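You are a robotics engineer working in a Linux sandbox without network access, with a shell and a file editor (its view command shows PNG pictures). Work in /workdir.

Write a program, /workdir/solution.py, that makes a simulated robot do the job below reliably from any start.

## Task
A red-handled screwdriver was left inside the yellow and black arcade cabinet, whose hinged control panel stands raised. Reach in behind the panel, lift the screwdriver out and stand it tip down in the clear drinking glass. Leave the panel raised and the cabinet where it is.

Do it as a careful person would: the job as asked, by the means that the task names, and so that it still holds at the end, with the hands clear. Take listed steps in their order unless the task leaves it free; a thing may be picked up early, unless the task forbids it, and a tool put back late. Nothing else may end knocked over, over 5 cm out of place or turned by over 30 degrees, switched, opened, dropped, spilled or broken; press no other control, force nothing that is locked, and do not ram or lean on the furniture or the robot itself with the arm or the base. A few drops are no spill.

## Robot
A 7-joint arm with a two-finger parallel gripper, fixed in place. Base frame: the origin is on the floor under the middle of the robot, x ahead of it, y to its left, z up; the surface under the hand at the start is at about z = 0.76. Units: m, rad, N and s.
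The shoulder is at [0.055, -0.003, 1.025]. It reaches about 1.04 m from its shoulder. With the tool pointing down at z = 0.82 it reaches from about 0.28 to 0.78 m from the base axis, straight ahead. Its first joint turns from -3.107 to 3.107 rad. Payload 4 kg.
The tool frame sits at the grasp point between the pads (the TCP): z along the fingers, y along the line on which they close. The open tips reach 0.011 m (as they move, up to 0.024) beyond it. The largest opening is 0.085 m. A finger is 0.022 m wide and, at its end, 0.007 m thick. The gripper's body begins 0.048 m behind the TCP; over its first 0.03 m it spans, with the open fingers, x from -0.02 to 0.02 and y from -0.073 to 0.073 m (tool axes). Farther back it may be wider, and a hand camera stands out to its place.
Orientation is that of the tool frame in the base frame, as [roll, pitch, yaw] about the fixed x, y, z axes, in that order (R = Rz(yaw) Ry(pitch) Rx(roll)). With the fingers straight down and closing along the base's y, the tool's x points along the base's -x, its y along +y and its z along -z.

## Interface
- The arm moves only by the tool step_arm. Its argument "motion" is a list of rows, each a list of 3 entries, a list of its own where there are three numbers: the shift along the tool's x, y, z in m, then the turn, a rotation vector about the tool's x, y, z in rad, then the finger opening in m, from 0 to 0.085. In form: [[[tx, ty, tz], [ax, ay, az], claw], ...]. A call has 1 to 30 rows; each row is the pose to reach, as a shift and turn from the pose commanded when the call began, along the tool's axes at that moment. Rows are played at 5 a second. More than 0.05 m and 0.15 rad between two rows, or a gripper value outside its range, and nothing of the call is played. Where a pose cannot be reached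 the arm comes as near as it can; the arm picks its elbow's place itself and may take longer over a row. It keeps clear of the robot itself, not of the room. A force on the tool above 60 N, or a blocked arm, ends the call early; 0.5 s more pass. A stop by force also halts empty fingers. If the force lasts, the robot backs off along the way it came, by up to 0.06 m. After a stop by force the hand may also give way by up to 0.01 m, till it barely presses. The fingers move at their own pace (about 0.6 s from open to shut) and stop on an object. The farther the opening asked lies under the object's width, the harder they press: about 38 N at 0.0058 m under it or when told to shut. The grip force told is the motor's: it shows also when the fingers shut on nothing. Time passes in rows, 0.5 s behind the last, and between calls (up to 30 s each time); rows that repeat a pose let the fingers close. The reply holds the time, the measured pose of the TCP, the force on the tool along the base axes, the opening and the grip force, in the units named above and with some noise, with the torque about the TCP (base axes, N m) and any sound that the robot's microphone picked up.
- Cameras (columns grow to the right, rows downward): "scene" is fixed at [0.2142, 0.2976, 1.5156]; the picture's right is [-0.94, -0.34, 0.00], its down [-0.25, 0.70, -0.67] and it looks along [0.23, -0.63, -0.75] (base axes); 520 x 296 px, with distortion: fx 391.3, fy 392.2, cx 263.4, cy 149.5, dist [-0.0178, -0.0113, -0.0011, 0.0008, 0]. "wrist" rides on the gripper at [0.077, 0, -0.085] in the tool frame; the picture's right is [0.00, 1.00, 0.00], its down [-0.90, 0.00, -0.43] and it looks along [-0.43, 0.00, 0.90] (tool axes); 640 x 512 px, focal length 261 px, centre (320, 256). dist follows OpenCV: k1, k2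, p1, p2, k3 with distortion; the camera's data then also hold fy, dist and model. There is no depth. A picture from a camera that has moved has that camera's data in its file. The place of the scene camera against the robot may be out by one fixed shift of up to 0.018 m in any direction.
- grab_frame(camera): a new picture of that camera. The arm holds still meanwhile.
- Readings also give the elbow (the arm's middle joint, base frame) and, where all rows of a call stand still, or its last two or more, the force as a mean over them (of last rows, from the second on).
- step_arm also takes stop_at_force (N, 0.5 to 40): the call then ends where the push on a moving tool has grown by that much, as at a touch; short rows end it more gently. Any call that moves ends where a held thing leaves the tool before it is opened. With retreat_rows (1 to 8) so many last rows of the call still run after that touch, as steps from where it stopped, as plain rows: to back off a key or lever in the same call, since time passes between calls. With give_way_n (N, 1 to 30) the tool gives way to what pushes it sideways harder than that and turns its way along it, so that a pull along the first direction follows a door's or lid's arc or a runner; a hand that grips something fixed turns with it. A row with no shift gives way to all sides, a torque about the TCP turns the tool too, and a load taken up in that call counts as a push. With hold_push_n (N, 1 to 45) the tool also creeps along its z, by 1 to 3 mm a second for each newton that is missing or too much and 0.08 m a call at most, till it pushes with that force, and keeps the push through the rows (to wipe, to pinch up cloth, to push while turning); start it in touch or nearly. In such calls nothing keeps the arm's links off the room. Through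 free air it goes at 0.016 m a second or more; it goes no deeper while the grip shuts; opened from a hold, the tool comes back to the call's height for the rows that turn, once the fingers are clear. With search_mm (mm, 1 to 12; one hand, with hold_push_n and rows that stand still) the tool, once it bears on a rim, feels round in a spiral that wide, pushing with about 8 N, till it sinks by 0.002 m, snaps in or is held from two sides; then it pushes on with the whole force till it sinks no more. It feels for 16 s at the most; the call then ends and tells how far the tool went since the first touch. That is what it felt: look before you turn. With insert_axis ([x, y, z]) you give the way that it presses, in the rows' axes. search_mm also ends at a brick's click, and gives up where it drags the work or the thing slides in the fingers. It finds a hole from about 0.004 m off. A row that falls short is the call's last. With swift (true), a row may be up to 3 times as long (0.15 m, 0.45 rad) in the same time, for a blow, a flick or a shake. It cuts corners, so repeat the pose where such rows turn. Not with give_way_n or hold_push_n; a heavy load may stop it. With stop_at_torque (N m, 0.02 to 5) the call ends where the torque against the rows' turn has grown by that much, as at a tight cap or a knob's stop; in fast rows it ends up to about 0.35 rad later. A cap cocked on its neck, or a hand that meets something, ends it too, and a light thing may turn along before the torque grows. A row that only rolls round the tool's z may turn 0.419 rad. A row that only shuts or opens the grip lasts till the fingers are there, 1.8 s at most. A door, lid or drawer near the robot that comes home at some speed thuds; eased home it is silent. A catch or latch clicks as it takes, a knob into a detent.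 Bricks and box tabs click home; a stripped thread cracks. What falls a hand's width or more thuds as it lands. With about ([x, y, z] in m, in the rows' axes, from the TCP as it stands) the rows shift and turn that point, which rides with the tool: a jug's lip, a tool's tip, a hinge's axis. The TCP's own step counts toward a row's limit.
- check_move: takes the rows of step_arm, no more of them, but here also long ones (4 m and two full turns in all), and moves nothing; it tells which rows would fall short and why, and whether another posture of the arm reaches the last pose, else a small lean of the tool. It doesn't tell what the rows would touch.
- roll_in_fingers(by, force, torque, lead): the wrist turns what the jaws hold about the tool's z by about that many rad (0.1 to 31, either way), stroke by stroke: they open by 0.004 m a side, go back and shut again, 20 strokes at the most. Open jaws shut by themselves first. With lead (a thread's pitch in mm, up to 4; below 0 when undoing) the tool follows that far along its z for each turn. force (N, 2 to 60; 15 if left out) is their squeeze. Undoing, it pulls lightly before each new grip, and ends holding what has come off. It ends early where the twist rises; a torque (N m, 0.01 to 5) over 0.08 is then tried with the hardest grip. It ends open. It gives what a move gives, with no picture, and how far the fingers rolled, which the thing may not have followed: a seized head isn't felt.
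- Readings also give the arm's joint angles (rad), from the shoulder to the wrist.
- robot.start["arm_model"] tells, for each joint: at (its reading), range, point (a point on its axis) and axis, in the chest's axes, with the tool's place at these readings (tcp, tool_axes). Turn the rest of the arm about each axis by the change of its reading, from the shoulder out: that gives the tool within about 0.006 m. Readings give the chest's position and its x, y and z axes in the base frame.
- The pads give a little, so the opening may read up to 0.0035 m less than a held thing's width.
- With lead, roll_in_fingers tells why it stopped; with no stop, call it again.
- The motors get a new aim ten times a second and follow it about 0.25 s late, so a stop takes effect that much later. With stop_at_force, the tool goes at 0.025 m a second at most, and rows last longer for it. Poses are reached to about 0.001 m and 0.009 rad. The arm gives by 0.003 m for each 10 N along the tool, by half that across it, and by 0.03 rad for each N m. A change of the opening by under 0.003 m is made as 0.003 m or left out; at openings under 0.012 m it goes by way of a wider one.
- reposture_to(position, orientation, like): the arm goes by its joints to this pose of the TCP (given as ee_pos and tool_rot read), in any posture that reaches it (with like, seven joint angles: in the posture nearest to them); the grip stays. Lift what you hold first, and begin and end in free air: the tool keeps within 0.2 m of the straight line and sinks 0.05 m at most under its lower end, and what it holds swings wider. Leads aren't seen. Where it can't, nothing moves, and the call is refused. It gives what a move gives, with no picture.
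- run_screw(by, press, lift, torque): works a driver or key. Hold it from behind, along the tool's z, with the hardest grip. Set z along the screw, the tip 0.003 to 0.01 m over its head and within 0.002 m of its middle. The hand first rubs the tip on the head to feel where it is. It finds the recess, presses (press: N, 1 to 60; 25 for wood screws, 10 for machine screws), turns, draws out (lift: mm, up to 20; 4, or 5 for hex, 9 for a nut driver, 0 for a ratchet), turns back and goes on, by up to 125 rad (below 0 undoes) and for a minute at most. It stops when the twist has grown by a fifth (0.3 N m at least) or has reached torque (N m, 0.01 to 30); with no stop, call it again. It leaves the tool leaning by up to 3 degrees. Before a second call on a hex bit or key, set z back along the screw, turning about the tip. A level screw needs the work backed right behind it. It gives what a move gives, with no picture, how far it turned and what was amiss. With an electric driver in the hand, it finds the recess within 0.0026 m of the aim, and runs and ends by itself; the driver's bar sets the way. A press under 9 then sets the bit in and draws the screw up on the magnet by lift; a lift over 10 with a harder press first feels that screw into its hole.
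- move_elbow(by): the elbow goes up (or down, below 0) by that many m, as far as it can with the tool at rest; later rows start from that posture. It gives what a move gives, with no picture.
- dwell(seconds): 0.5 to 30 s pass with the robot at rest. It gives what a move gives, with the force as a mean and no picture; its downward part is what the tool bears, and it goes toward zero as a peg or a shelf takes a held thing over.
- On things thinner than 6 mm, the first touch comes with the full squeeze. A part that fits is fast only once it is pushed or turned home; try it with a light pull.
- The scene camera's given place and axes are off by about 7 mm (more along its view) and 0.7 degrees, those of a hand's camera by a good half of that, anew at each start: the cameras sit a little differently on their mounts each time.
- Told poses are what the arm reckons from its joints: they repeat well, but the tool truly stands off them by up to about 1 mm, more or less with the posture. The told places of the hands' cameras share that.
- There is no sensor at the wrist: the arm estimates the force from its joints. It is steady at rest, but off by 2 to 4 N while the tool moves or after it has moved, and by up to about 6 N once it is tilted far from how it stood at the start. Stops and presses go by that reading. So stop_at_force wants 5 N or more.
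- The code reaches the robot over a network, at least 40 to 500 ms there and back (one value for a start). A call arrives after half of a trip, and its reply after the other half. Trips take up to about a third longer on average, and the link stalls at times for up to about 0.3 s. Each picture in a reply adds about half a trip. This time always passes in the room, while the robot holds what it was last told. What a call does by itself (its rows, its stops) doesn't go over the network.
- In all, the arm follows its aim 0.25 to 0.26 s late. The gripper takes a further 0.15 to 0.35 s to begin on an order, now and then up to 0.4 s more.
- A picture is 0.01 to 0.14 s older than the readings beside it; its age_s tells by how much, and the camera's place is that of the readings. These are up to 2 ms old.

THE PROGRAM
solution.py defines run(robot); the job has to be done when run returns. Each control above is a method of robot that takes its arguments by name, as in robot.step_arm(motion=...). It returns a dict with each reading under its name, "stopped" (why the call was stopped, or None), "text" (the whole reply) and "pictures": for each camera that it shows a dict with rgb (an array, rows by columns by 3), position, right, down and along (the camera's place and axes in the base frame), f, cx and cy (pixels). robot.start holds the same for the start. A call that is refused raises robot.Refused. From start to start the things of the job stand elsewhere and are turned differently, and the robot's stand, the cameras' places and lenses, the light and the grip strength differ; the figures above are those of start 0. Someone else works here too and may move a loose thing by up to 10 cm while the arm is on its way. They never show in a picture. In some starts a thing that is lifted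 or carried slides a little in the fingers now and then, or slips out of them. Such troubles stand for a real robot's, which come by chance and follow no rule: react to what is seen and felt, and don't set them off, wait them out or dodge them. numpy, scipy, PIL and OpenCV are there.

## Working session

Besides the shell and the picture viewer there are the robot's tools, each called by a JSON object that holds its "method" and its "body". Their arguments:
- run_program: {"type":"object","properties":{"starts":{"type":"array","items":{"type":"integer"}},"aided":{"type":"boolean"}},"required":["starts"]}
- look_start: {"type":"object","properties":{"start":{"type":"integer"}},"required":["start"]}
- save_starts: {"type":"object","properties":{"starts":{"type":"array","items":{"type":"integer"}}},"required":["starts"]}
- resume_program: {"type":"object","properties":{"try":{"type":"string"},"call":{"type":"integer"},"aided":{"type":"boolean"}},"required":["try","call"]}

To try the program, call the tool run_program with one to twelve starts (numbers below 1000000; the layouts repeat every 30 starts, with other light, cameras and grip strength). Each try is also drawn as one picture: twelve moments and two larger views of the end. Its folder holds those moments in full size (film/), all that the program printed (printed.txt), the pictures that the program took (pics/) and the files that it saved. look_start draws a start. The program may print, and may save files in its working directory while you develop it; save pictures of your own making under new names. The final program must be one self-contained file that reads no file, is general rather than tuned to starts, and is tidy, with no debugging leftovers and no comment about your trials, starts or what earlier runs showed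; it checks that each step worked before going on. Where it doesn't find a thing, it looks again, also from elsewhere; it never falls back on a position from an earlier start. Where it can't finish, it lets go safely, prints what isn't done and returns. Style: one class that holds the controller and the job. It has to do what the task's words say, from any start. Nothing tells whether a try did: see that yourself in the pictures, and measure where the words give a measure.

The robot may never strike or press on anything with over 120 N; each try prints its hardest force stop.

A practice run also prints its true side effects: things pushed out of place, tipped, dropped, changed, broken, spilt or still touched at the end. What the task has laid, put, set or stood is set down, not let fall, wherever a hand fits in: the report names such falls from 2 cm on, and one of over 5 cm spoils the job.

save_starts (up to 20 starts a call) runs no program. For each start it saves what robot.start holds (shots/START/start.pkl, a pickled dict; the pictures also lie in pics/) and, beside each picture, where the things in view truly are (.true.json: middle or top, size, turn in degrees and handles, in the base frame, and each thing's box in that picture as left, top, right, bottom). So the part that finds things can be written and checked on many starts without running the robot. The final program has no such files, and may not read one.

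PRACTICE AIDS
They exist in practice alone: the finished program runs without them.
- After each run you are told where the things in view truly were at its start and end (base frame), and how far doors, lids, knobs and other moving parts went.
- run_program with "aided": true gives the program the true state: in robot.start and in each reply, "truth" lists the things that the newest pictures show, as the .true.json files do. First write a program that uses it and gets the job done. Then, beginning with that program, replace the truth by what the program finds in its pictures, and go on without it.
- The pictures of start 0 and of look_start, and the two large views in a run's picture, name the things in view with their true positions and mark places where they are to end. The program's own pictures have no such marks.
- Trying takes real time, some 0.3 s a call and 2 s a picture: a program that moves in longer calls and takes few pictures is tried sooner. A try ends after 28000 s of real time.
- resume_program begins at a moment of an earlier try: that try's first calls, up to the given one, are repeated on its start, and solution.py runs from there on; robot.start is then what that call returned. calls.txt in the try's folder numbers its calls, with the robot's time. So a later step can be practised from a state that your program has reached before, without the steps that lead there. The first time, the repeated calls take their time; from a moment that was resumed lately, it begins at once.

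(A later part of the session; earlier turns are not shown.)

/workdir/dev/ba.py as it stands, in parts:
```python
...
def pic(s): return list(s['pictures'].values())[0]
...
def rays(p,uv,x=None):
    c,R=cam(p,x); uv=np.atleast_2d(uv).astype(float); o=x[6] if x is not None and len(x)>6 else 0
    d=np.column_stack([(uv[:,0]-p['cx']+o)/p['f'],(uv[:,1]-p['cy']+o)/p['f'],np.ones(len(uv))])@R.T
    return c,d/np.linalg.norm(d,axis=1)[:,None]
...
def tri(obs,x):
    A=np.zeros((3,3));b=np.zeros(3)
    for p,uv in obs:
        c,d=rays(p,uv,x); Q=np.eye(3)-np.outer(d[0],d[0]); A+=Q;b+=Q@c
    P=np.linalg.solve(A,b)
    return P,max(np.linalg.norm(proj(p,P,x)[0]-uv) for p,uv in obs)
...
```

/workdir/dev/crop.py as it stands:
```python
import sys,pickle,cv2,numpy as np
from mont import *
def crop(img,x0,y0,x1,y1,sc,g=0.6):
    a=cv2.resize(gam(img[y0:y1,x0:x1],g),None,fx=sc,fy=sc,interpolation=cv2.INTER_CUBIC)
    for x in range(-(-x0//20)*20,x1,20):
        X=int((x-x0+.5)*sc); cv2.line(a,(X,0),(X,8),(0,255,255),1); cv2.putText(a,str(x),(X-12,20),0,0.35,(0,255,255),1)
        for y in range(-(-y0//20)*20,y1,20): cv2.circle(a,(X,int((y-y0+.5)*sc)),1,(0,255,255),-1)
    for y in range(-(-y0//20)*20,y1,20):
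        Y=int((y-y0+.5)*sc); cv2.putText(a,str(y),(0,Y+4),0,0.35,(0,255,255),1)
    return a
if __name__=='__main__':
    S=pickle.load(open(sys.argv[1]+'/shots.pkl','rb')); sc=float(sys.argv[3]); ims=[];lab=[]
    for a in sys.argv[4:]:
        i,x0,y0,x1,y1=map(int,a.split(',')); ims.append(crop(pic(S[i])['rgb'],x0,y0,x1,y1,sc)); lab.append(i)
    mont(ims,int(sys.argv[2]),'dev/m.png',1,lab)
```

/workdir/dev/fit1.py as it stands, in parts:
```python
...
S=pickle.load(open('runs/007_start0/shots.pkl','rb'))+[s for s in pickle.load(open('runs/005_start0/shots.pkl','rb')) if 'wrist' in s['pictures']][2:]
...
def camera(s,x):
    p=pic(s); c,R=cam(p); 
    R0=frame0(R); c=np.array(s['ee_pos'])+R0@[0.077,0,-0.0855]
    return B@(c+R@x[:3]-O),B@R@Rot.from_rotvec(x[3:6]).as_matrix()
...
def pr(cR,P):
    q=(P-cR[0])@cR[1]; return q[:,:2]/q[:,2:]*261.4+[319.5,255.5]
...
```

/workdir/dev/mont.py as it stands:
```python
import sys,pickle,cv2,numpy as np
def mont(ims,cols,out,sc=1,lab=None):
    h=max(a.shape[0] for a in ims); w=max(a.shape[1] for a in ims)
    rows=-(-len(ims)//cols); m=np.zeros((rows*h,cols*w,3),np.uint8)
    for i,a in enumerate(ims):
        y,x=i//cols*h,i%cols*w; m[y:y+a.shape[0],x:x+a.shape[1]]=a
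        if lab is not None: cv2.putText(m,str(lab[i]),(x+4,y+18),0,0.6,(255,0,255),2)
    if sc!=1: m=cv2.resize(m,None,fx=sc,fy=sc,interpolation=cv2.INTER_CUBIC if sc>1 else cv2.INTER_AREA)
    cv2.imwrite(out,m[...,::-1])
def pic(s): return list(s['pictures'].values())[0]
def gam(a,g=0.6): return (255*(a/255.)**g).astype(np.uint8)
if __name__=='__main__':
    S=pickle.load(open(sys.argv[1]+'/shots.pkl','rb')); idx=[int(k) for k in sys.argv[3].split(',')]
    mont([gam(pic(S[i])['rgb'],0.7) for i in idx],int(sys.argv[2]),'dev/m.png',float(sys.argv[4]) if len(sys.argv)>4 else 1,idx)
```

```bash
cd /workdir; cat > dev/wire.py <<'E'
from fit1 import *
x,p,dv=pickle.load(open('dev/fit1.pkl','rb'))
for name,f in (('red',lambda a:a[...,0]-a[...,1:].max(2)),('blue',lambda a:a[...,2]-a[...,:2].max(2))):
  for u in np.arange(0.05,0.14,0.01):
    v,z=np.meshgrid(np.arange(-0.08,0.005,0.001),np.arange(0.785,0.89,0.001)); P=np.column_stack([0*v.ravel()+u,v.ravel(),z.ravel()]); sc=0
    for i in (2,3,4,5,6,7,8,10,11,12):
        uv=pr(camera(S[i],x+dv[i]),P); sc=sc+np.clip(map_coordinates(f(pic(S[i])['rgb'].astype(float)),uv.T[::-1],order=1),0,50)
    print(name,P[sc.argmax()],sc.max().round())
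E
python3 dev/wire.py
python3 - <<'E'
import sys; sys.path.insert(0,'dev')
import pickle,cv2,numpy as np
from crop import *
ims=[crop(pickle.load(open(f'shots/{i}/start.pkl','rb'))['pictures']['scene']['rgb'],0,0,520,296,1.8,0.8) for i in (2,7,16,21,25,6)]
mont(ims,2,'dev/m.png',1,(2,7,16,21,25,6))
E
```

```text
red [ 0.05  -0.027  0.797] 244.0
red [ 0.06  -0.029  0.803] 225.0
red [ 0.07  -0.029  0.808] 321.0
red [ 0.08  -0.029  0.807] 494.0
red [ 0.09  -0.027  0.806] 473.0
red [ 0.1   -0.026  0.803] 498.0
red [ 0.11  -0.024  0.798] 495.0
red [ 0.12  -0.022  0.794] 484.0
red [ 0.13  -0.017  0.795] 487.0
blue [ 0.05  -0.057  0.798] 176.0
blue [ 0.06  -0.055  0.805] 253.0
blue [ 0.07  -0.053  0.808] 301.0
blue [ 0.08  -0.05   0.808] 445.0
blue [ 0.09  -0.046  0.806] 400.0
blue [ 0.1   -0.042  0.803] 384.0
blue [ 0.11  -0.038  0.8  ] 379.0
blue [ 0.12  -0.033  0.797] 412.0
blue [ 0.13  -0.029  0.795] 374.0
```

View /workdir/dev/m.png

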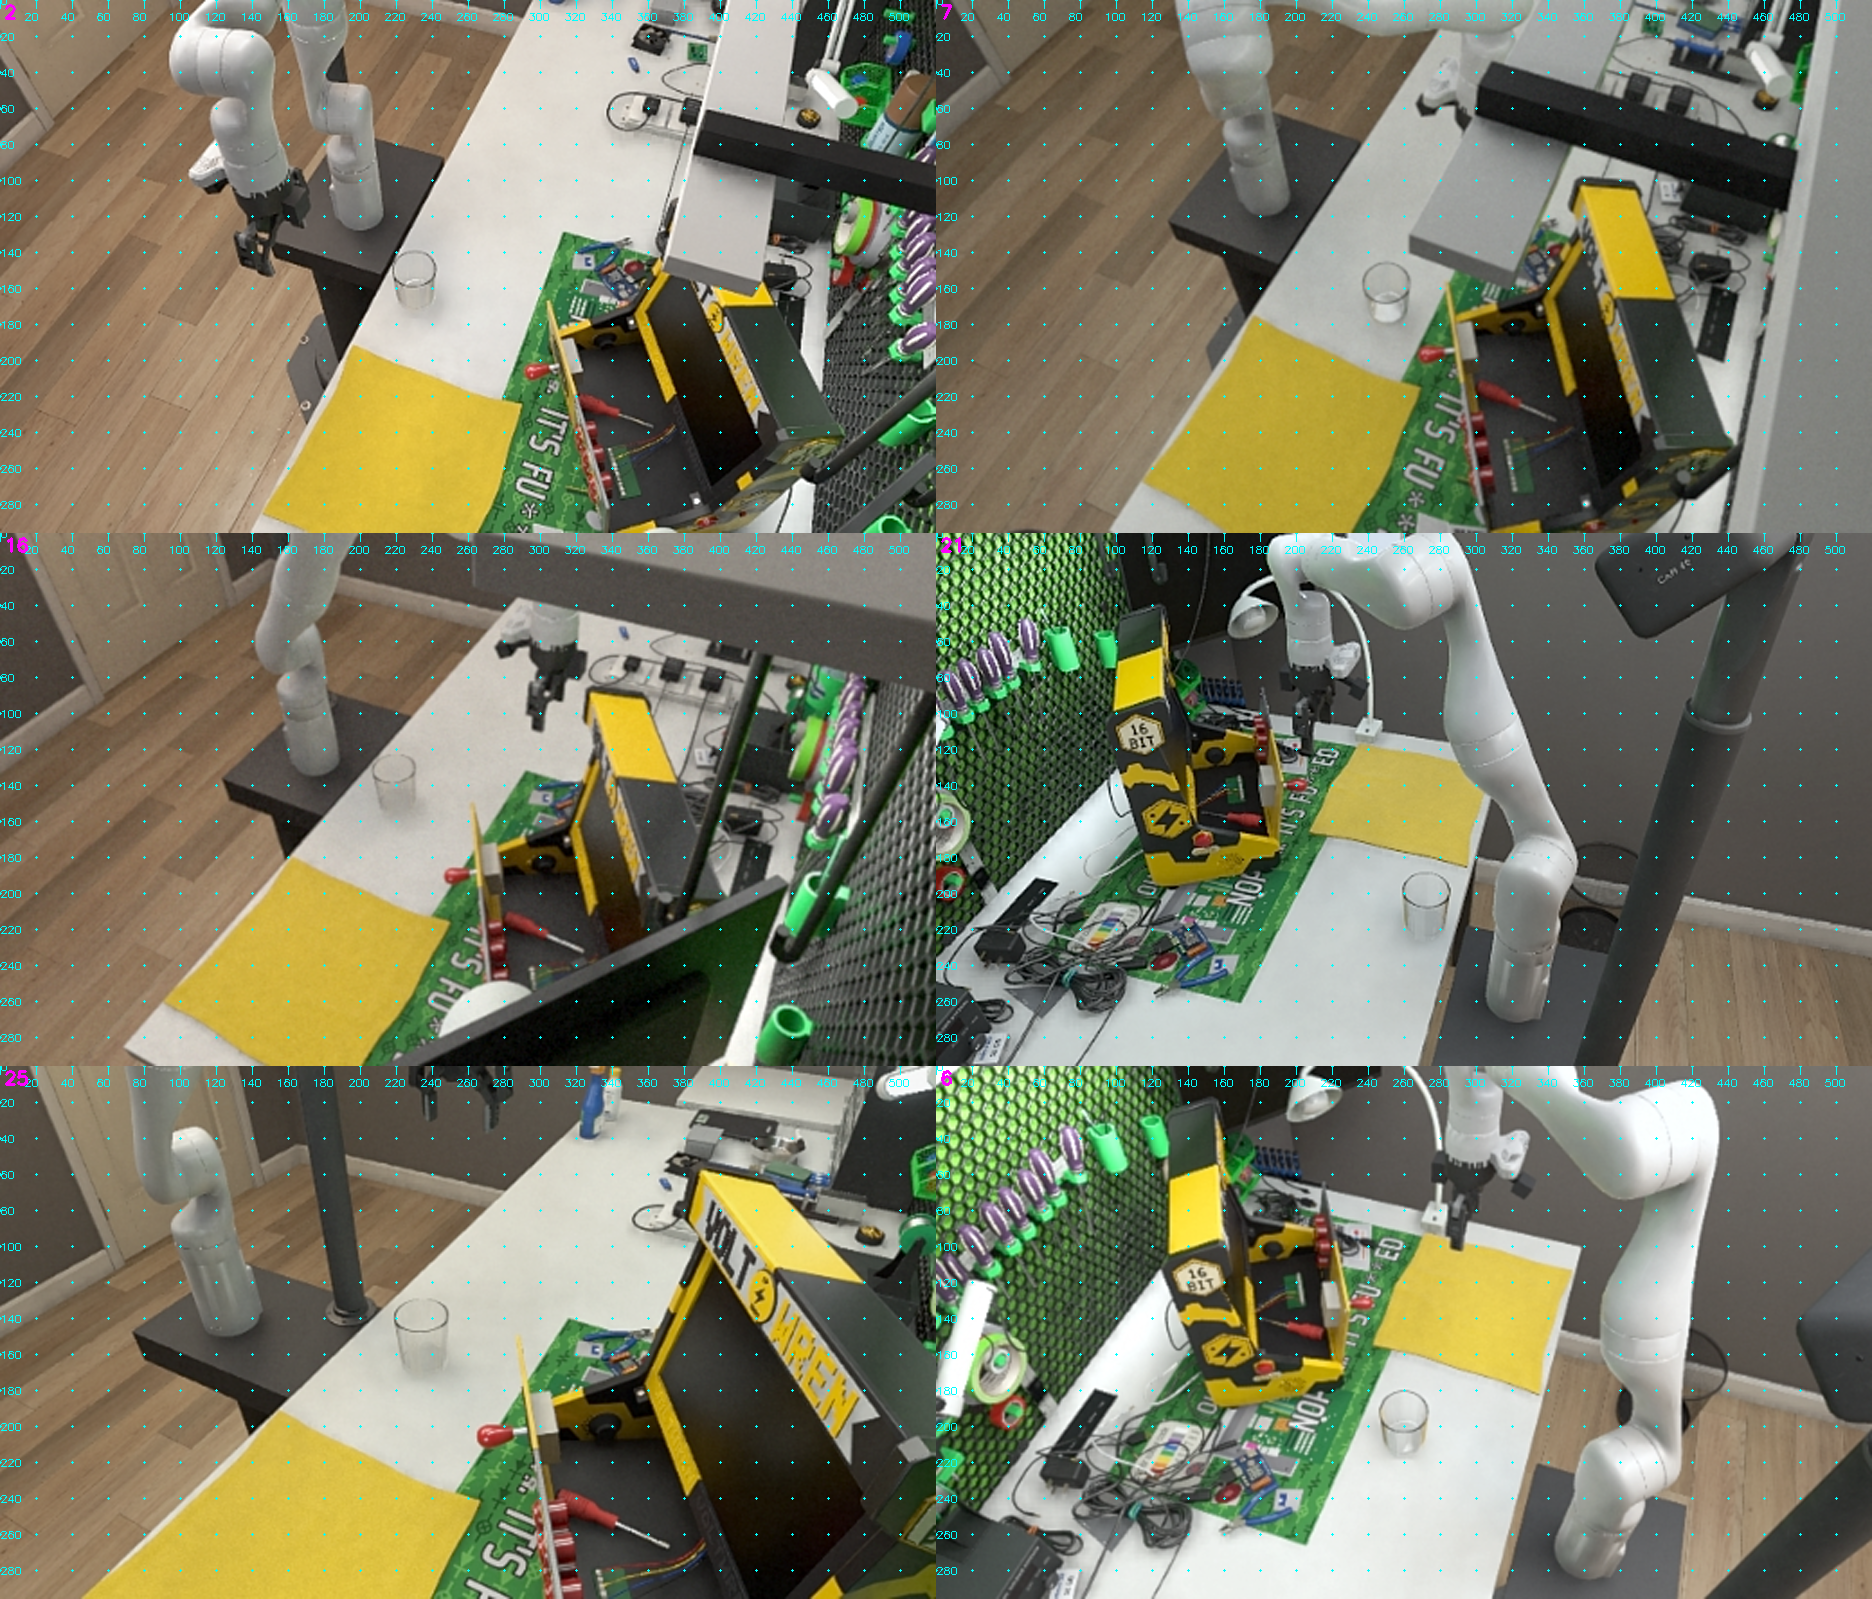

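```bash
cd /workdir; cat > dev/t2.py <<'E'
from ba import *
def P(i,dy=0):
    p=dict(pickle.load(open(f'shots/{i}/start.pkl','rb'))['pictures']['scene']); p['position']=p['position']+[0,dy,0]; return p
O=np.array([0.616,-0.301,0]); B=np.array([[0.866,0.5,0],[-0.5,0.866,0],[0,0,1]])
a,b=P(2,0.05),P(7)
for n,u,w in (('end front top',(667,258),(1410,235)),('end back top',(755,284),(1518,275)),('end front bot',(667,270),(1410,251)),('arm front',(700,113),(1488,62))):
    X,e=tri([(a,np.array(u)/1.8),(b,(np.array(w)-[936,0])/1.8)],None); print(n,X,B@(X-O),e)
p=P(25)
for n,uv in (('pole',(350,1312-1066)),('base',(232,1315-1066))):
  for z in (0.72,0.74,0.76):
    c,d=rays(p,np.array(uv)/1.8); print(n,c+d[0]*(z-c[2])/d[0,2])
S=pickle.load(open('runs/006_start0/shots.pkl','rb')); c,d=rays(pic(S[2]),np.array([505,1103-1020])*640/600); print(c+d[0]*(0.74-c[2])/d[0,2])
E
python3 dev/t2.py
```

```text
end front top [ 0.6186 -0.546   1.5896] [-0.1202 -0.2135  1.5896] 5.446577702426337
end back top [ 0.6681 -0.5365  1.5749] [-0.0726 -0.23    1.5749] 4.8914299479434495
end front bot [ 0.6205 -0.55    1.584 ] [-0.1206 -0.2178  1.584 ] 4.966073088798337
arm front [ 0.6175 -0.451   1.6117] [-0.0737 -0.1307  1.6117] 5.937968935236687
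pole [-0.0786  0.1468  0.72  ]
pole [-0.0583  0.1648  0.74  ]
pole [-0.038   0.1828  0.76  ]
base [ 0.0282 -0.039   0.72  ]
base [ 0.0453 -0.0155  0.74  ]
base [0.0625 0.0079 0.76  ]
[-0.0647  0.1704  0.74  ]
```

```bash
cd /workdir; ls -la . dev runs; cat solution.py; cat dev/base.py dev/kin.py dev/geo.py
```

```text
.:
total 32
drwxr-xr-x  7 agent agent 4096 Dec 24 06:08 .
drwxr-xr-x 22 root  root  4096 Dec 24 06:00 ..
drwxr-xr-x  2 agent agent 4096 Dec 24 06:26 dev
drwxr-xr-x  2 agent agent 4096 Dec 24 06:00 pics
drwxr-xr-x  7 agent agent 4096 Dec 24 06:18 runs
drwxr-xr-x 32 agent agent 4096 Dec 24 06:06 shots
-rw-r--r--  1 agent agent 3938 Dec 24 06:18 solution.py
drwxr-xr-x  3 agent agent 4096 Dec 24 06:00 start0

dev:
total 18056
drwxr-xr-x 2 agent agent    4096 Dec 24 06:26 .
drwxr-xr-x 7 agent agent    4096 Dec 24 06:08 ..
-rw-r--r-- 1 agent agent    2329 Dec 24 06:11 ba.py
-rw-r--r-- 1 agent agent    1606 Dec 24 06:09 base.py
-rw-r--r-- 1 agent agent     615 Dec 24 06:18 chk.py
-rw-r--r-- 1 agent agent     876 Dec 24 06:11 crop.py
-rw-r--r-- 1 agent agent    1222 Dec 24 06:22 drv.py
-rw-r--r-- 1 agent agent    2291 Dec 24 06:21 fit1.pkl
-rw-r--r-- 1 agent agent    5375 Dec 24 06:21 fit1.py
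-rw-r--r-- 1 agent agent    4355 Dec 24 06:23 geo.py
-rw-r--r-- 1 agent agent    1186 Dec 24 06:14 h1.py
-rw-r--r-- 1 agent agent     941 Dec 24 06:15 h2.py
-rw-r--r-- 1 agent agent    1083 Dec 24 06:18 kin.py
-rw-r--r-- 1 agent agent 4523367 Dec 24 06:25 m.png
-rw-r--r-- 1 agent agent     895 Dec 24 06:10 mont.py
-rw-r--r-- 1 agent agent    1262 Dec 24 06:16 o1.py
-rw-r--r-- 1 agent agent    2180 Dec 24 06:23 o2.py
-rw-r--r-- 1 agent agent    1298 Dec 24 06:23 oA.txt
-rw-r--r-- 1 agent agent    1077 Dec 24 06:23 oF.txt
-rw-r--r-- 1 agent agent 3926437 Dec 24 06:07 scenes0.png
-rw-r--r-- 1 agent agent 4003252 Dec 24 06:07 scenes1.png
-rw-r--r-- 1 agent agent    1166 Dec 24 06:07 summ.py
-rw-r--r-- 1 agent agent    3394 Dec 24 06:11 t1.py
-rw-r--r-- 1 agent agent     829 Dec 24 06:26 t2.py
-rw-r--r-- 1 agent agent     563 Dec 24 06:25 wire.py
-rw-r--r-- 1 agent agent 4169397 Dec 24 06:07 wr0.png
-rw-r--r-- 1 agent agent 1760604 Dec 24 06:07 z.png

runs:
total 28
drwxr-xr-x 7 agent agent 4096 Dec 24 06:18 .
drwxr-xr-x 7 agent agent 4096 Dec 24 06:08 ..
drwxr-xr-x 3 agent agent 4096 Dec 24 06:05 002_start1
drwxr-xr-x 4 agent agent 4096 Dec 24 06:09 004_start0
drwxr-xr-x 4 agent agent 4096 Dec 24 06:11 005_start0
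drwxr-xr-x 4 agent agent 4096 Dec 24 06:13 006_start0
drwxr-xr-x 4 agent agent 4096 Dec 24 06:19 007_start0
import numpy as np, pickle
from scipy.spatial.transform import Rotation as Rot
class Arm:
    def __init__(s, robot):
        s.r=robot; s.last=robot.start; s.sync(); s.claw=0.085; s.shots=[]
    def sync(s):
        s.p=np.array(s.last['ee_pos'],float); s.R=Rot.from_euler('xyz',s.last['tool_rot']).as_matrix()
    def goto(s,p,R,claw=None,step=0.045,turn=0.14,**kw):
        if claw is not None: s.claw=claw
        p=np.array(p,float)
        while True:
            d=s.R.T@(p-s.p); w=Rot.from_matrix(s.R.T@R).as_rotvec()
            n=max(1,int(np.ceil(max(np.linalg.norm(d)/step,np.linalg.norm(w)/turn))))
            m=min(n,20)
            rows=[[(d*k/n).tolist(),(w*k/n).tolist(),s.claw] for k in range(1,m+1)]
            s.last=s.r.step_arm(motion=rows,**kw)
            if s.last['stopped']:
                print('STOP',s.last['text']); s.sync(); return False
            s.p=s.p+s.R@d*m/n; s.R=s.R@Rot.from_rotvec(w*m/n).as_matrix()
            e=np.linalg.norm(s.p-s.last['ee_pos'])
            if e>0.006: print('short',e,s.last['text']); s.sync(); return False
            if m==n: return True
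    def shot(s,cam='wrist'):
        g=s.r.grab_frame(camera=cam); r=dict(s.last); r.update(g)
        s.shots.append({k:v for k,v in r.items()}); 
        print('shot',len(s.shots)-1,cam,r['t'],r['ee_pos'],r['joint angles'],r['elbow'],r['ft_force'])
        return r
    def save(s): pickle.dump(s.shots,open('shots.pkl','wb'))
def frame(z,x):
    z=np.array(z,float); z/=np.linalg.norm(z); x=np.array(x,float); x=x-z*(x@z); x/=np.linalg.norm(x)
    return np.column_stack([x,np.cross(z,x),z])
class Kin:
    def __init__(s,start):
        m=start['arm_model']; C=np.array(start['chest axes']).T; c=np.array(start['chest position'])
        s.at=np.array(m['at']); s.lo,s.hi=np.array(m['range']).T
        s.pt=np.array(m['point'])@C.T+c; s.ax=np.array(m['axis'])@C.T; s.ax/=np.linalg.norm(s.ax,axis=1)[:,None]
        s.tcp=C@m['tcp']+c; s.R0=C@np.array(m['tool_axes']).T
    def fk(s,q):
        R=np.eye(3);t=np.zeros(3);P=[];A=[]
        Rs=Rot.from_rotvec(s.ax*(q-s.at)[:,None]).as_matrix()
        for i in range(7):
            P.append(R@s.pt[i]+t);A.append(R@s.ax[i]); t=t+R@(s.pt[i]-Rs[i]@s.pt[i]); R=R@Rs[i]
        return R@s.tcp+t,R@s.R0,np.array(P),np.array(A)
    def ik(s,p,R,q,n=60):
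        q=np.array(q,float)
        for _ in range(n):
            t,Q,P,A=s.fk(q); e=np.r_[p-t,0.3*Rot.from_matrix(R@Q.T).as_rotvec()]
            if np.linalg.norm(e)<3e-4: return q,True
            J=np.vstack([np.cross(A,t-P).T,0.3*A.T]); dq=J.T@np.linalg.solve(J@J.T+1e-4*np.eye(6),e)
            q=np.clip(q+dq*min(1,0.3/abs(dq).max()),s.lo,s.hi)
        return q,False
O=np.array([0.616,-0.301,0]); U=np.array([0.866,0.5,0]); V=np.array([-0.5,0.866,0]); Z=np.array([0,0,1.])
C=lambda u,v,z:O+u*U+v*V+z*Z
D=lambda u,v,z:u*U+v*V+z*Z
def view(cam,target,up):
    al=target-cam; al/=np.linalg.norm(al); dn=-(up-al*(up@al)); dn/=np.linalg.norm(dn)
    x=-0.43*al-0.903*dn; z=0.903*al-0.43*dn; R=frame(z,x)
    return cam-R@[0.077,0,-0.085],R
VIEWS=[(C(-0.04,0.05,1.13),C(0.0,0.05,0.8),U),(C(0.02,0.05,1.13),C(0.02,0.05,0.8),U),(C(0.05,0.02,1.12),C(0.03,0.0,0.8),U),
 (C(0.03,-0.04,1.12),C(0.03,-0.02,0.8),U-0.7*V),(C(0.02,0.0,1.11),C(0.03,0.05,0.8),-V),(C(0.04,0.1,1.08),C(0.04,0.1,0.8),-V),
 (C(0.04,0.17,1.05),C(0.04,0.12,0.8),-V),(C(0.04,0.25,1.03),C(0.04,0.1,0.8),-V),(C(0.02,0.20,1.12),C(0.04,0.1,0.8),-V),(C(0.02,0.16,1.13),C(0.04,0.1,0.8),U-V),
 (C(0.02,0.12,1.12),C(0.03,0.08,0.8),U),(C(0.02,0.09,1.12),C(0.02,0.04,0.8),U+0.8*V),(C(0.02,0.12,1.10),C(0.03,0.0,0.8),V),
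 (C(-0.10,0.08,1.13),C(0.0,0.03,0.85),U+V),(C(-0.12,0.08,1.16),C(0.05,0.03,0.95),U),(C(-0.14,0.02,1.07),C(0.05,0.0,0.92),U)]
def run(robot):
    a=Arm(robot)
    a.goto([0.35,-0.2,1.1],frame(-Z,[0,-1,0]),claw=0.04)
    a.goto([0.4,-0.25,1.1],frame(-Z,[1,0,0]))
    for v in VIEWS:
        a.goto(*view(*v)); a.goto(a.p,a.R); a.shot()
    a.save()
import numpy as np, pickle
from scipy.spatial.transform import Rotation as Rot
class Arm:
    def __init__(s, robot):
        s.r=robot; s.last=robot.start; s.sync(); s.claw=0.085; s.shots=[]
    def sync(s):
        s.p=np.array(s.last['ee_pos'],float); s.R=Rot.from_euler('xyz',s.last['tool_rot']).as_matrix()
    def goto(s,p,R,claw=None,step=0.045,turn=0.14,**kw):
        if claw is not None: s.claw=claw
        p=np.array(p,float)
        while True:
            d=s.R.T@(p-s.p); w=Rot.from_matrix(s.R.T@R).as_rotvec()
            n=max(1,int(np.ceil(max(np.linalg.norm(d)/step,np.linalg.norm(w)/turn))))
            m=min(n,20)
            rows=[[(d*k/n).tolist(),(w*k/n).tolist(),s.claw] for k in range(1,m+1)]
            s.last=s.r.step_arm(motion=rows,**kw)
            if s.last['stopped']:
                print('STOP',s.last['text']); s.sync(); return False
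            s.p=s.p+s.R@d*m/n; s.R=s.R@Rot.from_rotvec(w*m/n).as_matrix()
            e=np.linalg.norm(s.p-s.last['ee_pos'])
            if e>0.006: print('short',e,s.last['text']); s.sync(); return False
            if m==n: return True
    def shot(s,cam='wrist'):
        g=s.r.grab_frame(camera=cam); r=dict(s.last); r.update(g)
        s.shots.append({k:v for k,v in r.items()}); 
        print('shot',len(s.shots)-1,cam,r['t'],r['ee_pos'],r['joint angles'],r['elbow'],r['ft_force'])
        return r
    def save(s): pickle.dump(s.shots,open('shots.pkl','wb'))
def frame(z,x):
    z=np.array(z,float); z/=np.linalg.norm(z); x=np.array(x,float); x=x-z*(x@z); x/=np.linalg.norm(x)
    return np.column_stack([x,np.cross(z,x),z])
class Kin:
    def __init__(s,start):
        m=start['arm_model']; C=np.array(start['chest axes']).T; c=np.array(start['chest position'])
        s.at=np.array(m['at']); s.lo,s.hi=np.array(m['range']).T
        s.pt=np.array(m['point'])@C.T+c; s.ax=np.array(m['axis'])@C.T; s.ax/=np.linalg.norm(s.ax,axis=1)[:,None]
        s.tcp=C@m['tcp']+c; s.R0=C@np.array(m['tool_axes']).T
    def fk(s,q):
        R=np.eye(3);t=np.zeros(3);P=[];A=[]
        Rs=Rot.from_rotvec(s.ax*(q-s.at)[:,None]).as_matrix()
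        for i in range(7):
            P.append(R@s.pt[i]+t);A.append(R@s.ax[i]); t=t+R@(s.pt[i]-Rs[i]@s.pt[i]); R=R@Rs[i]
        return R@s.tcp+t,R@s.R0,np.array(P),np.array(A)
    def ik(s,p,R,q,n=60):
        q=np.array(q,float)
        for _ in range(n):
            t,Q,P,A=s.fk(q); e=np.r_[p-t,0.3*Rot.from_matrix(R@Q.T).as_rotvec()]
            if np.linalg.norm(e)<3e-4: return q,True
            J=np.vstack([np.cross(A,t-P).T,0.3*A.T]); dq=J.T@np.linalg.solve(J@J.T+1e-4*np.eye(6),e)
            q=np.clip(q+dq*min(1,0.3/abs(dq).max()),s.lo,s.hi)
        return q,False
import numpy as np
from scipy.spatial.transform import Rotation as Rot
def edge(a,b,h):
    a,b=np.array(a,float),np.array(b,float); n=max(1,int(np.ceil(np.linalg.norm(b-a)/h)))
    return a+(b-a)*np.arange(n)[:,None]/n
def prism(poly,half,axes,h=4.):
    ring=np.vstack([edge(poly[i],poly[(i+1)%len(poly)],h) for i in range(len(poly))])
    out=[]
    for t in np.linspace(-half,half,max(2,int(np.ceil(2*half/(2*h)))+1)):
        P=np.zeros((len(ring),3)); P[:,axes[0]]=ring[:,0]; P[:,axes[1]]=ring[:,1]; P[:,3-sum(axes)]=t; out.append(P)
    return np.vstack(out)
def tipz(w): return np.interp(w,[0,24,45,65,85],[24,24,22,17.5,11])
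def hand(w):
    w*=1000; t=tipz(w); y=w/2
    ko=(np.interp(w,[0,24,45,85],[63,66,68,69.5]),np.interp(w,[0,24,45,85],[-62,-68,-75,-87]))
    pad=prism([(y,t),(y+7,t),(y+13.5,t-6),(y+13.5,t-38),(y,t-38)],11,(1,2))
    link=prism([(y+13.5,t-38),(y+30,t-44),(y+32.5,t-49),ko,(ko[0]-6,ko[1]-6),(40,-88)],14,(1,2))
    kn=prism([(y+3,t-45),(y+14,t-50),(24,-76),(8,-76)],19.5,(1,2))
    F=np.vstack([pad,link,kn]); parts={'pad':np.vstack([pad,pad*[1,-1,1]]),'link':np.vstack([link,kn,link*[1,-1,1],kn*[1,-1,1]])}
    parts['palm']=prism([(-20,-48),(20,-48),(42.5,-83),(37,-101),(-37,-101),(-42.5,-83)],15,(1,2))
    a=np.linspace(0,2*np.pi,40,endpoint=False)
    parts['cyl']=np.vstack([np.column_stack([r*np.cos(a),r*np.sin(a),0*a+z]) for z,r in [(z,37.5) for z in np.arange(-101,-200,-6)]+[(z,36) for z in np.arange(-200,-245,-8)]+[(z,48) for z in np.arange(-250,-360,-10)]])
    parts['rear']=prism([(-57,-82),(-33,-82),(-33,-118),(-57,-118)],17,(0,2))
    parts['cam']=np.vstack([prism([(99,-104),(89,-83),(66,-93),(76,-114)],13,(0,2)),prism([(37,-117),(70,-102),(74,-111),(37,-127)],5,(0,2))])
    parts['vis']=prism([(37,-141),(80,-141),(80,-166),(37,-166)],45,(0,2))
    names=np.concatenate([[k]*len(v) for k,v in parts.items()])
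    return np.vstack(list(parts.values()))/1000,names
def poly_sd(P,poly):
    poly=np.array(poly,float); d=np.full(len(P),np.inf); inside=np.zeros(len(P),bool)
    for a,b in zip(poly,np.roll(poly,-1,0)):
        e=b-a; w=P-a; t=np.clip(w@e/(e@e),0,1); d=np.minimum(d,((w-t[:,None]*e)**2).sum(1))
        if e[1]!=0: inside^=((a[1]>P[:,1])!=(b[1]>P[:,1]))&(P[:,0]<a[0]+(P[:,1]-a[1])*e[0]/e[1])
    return np.sqrt(d)*np.where(inside,-1,1)
WALL=[(-0.008,0.76),(-0.008,0.836),(0.002,0.843),(0.057,0.866),(0.11,0.888),(0.128,0.903),(0.140,0.988),(0.155,1.078),(0.128,1.10),(0.122,1.157),(0.223,1.157),(0.223,0.76)]
CAB={'panel':([(-0.003,0.822),(-0.0257,0.9645),(-0.0306,0.9636),(-0.008,0.821)],-0.163,0.163),
'front':([(0.008,0.76),(0.008,0.822),(-0.008,0.822),(-0.008,0.76)],-0.165,0.165),
'box':([(0.0042,0.9246),(0.0121,0.8769),(-0.011,0.873),(-0.019,0.921)],0.054,0.1142),
'buttons':([(-0.002,0.934),(0.010,0.862),(-0.008,0.859),(-0.021,0.931)],-0.128,-0.022),
'screen':([(0.1287,0.8827),(0.1335,0.9133),(0.159,1.075),(0.131,1.103),(0.130,1.155),(0.223,1.155),(0.223,0.8827)],-0.165,0.165),
'wl':(WALL,0.1635,0.1775),'wr':(WALL,-0.1775,-0.1635),
'ml':([(0.112,0.874),(0.13,0.882),(0.13,0.86),(0.112,0.86)],0.142,0.165),
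'mr':([(0.112,0.874),(0.13,0.882),(0.13,0.86),(0.112,0.86)],-0.165,-0.142),
'sl':([(0.068,0.79),(0.068,0.83),(0.108,0.83),(0.108,0.79)],0.146,0.165),
'sr':([(0.068,0.79),(0.068,0.83),(0.108,0.83),(0.108,0.79)],-0.165,-0.146),
'joy':([(-0.025,0.91),(-0.082,0.903),(-0.078,0.873),(-0.015,0.88)],0.068,0.10),
}
FLOOR=0.783
class Field:
    def __init__(s,h=0.002):
        s.h=h; s.lo=np.array([-0.12,-0.24,0.76]); u=np.arange(-0.12,0.24,h); v=np.arange(-0.24,0.30,h); z=np.arange(0.76,1.22,h)
        U,Z=np.meshgrid(u,z,indexing='ij'); P=np.column_stack([U.ravel(),Z.ravel()])
        D=np.full((len(u),len(v),len(z)),1,np.float32)
        for poly,a,b in CAB.values():
            d=poly_sd(P,poly).reshape(len(u),1,len(z)).astype(np.float32); e=np.maximum(a-v,v-b)[None,:,None].astype(np.float32)
            np.minimum(D,np.hypot(np.maximum(d,0),np.maximum(e,0))+np.minimum(np.maximum(d,e),0),out=D)
        s.D=D
    def __call__(s,P):
        from scipy.ndimage import map_coordinates
        return map_coordinates(s.D,((P-s.lo)/s.h).T,order=1,mode='nearest')
def which(p):
    r={}
    for k,(poly,a,b) in CAB.items():
        d=poly_sd(p[None,[0,2]],poly)[0]; e=max(a-p[1],p[1]-b); r[k]=np.hypot(max(d,0),max(e,0))+min(max(d,e),0)
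    return min(r,key=r.get)
```

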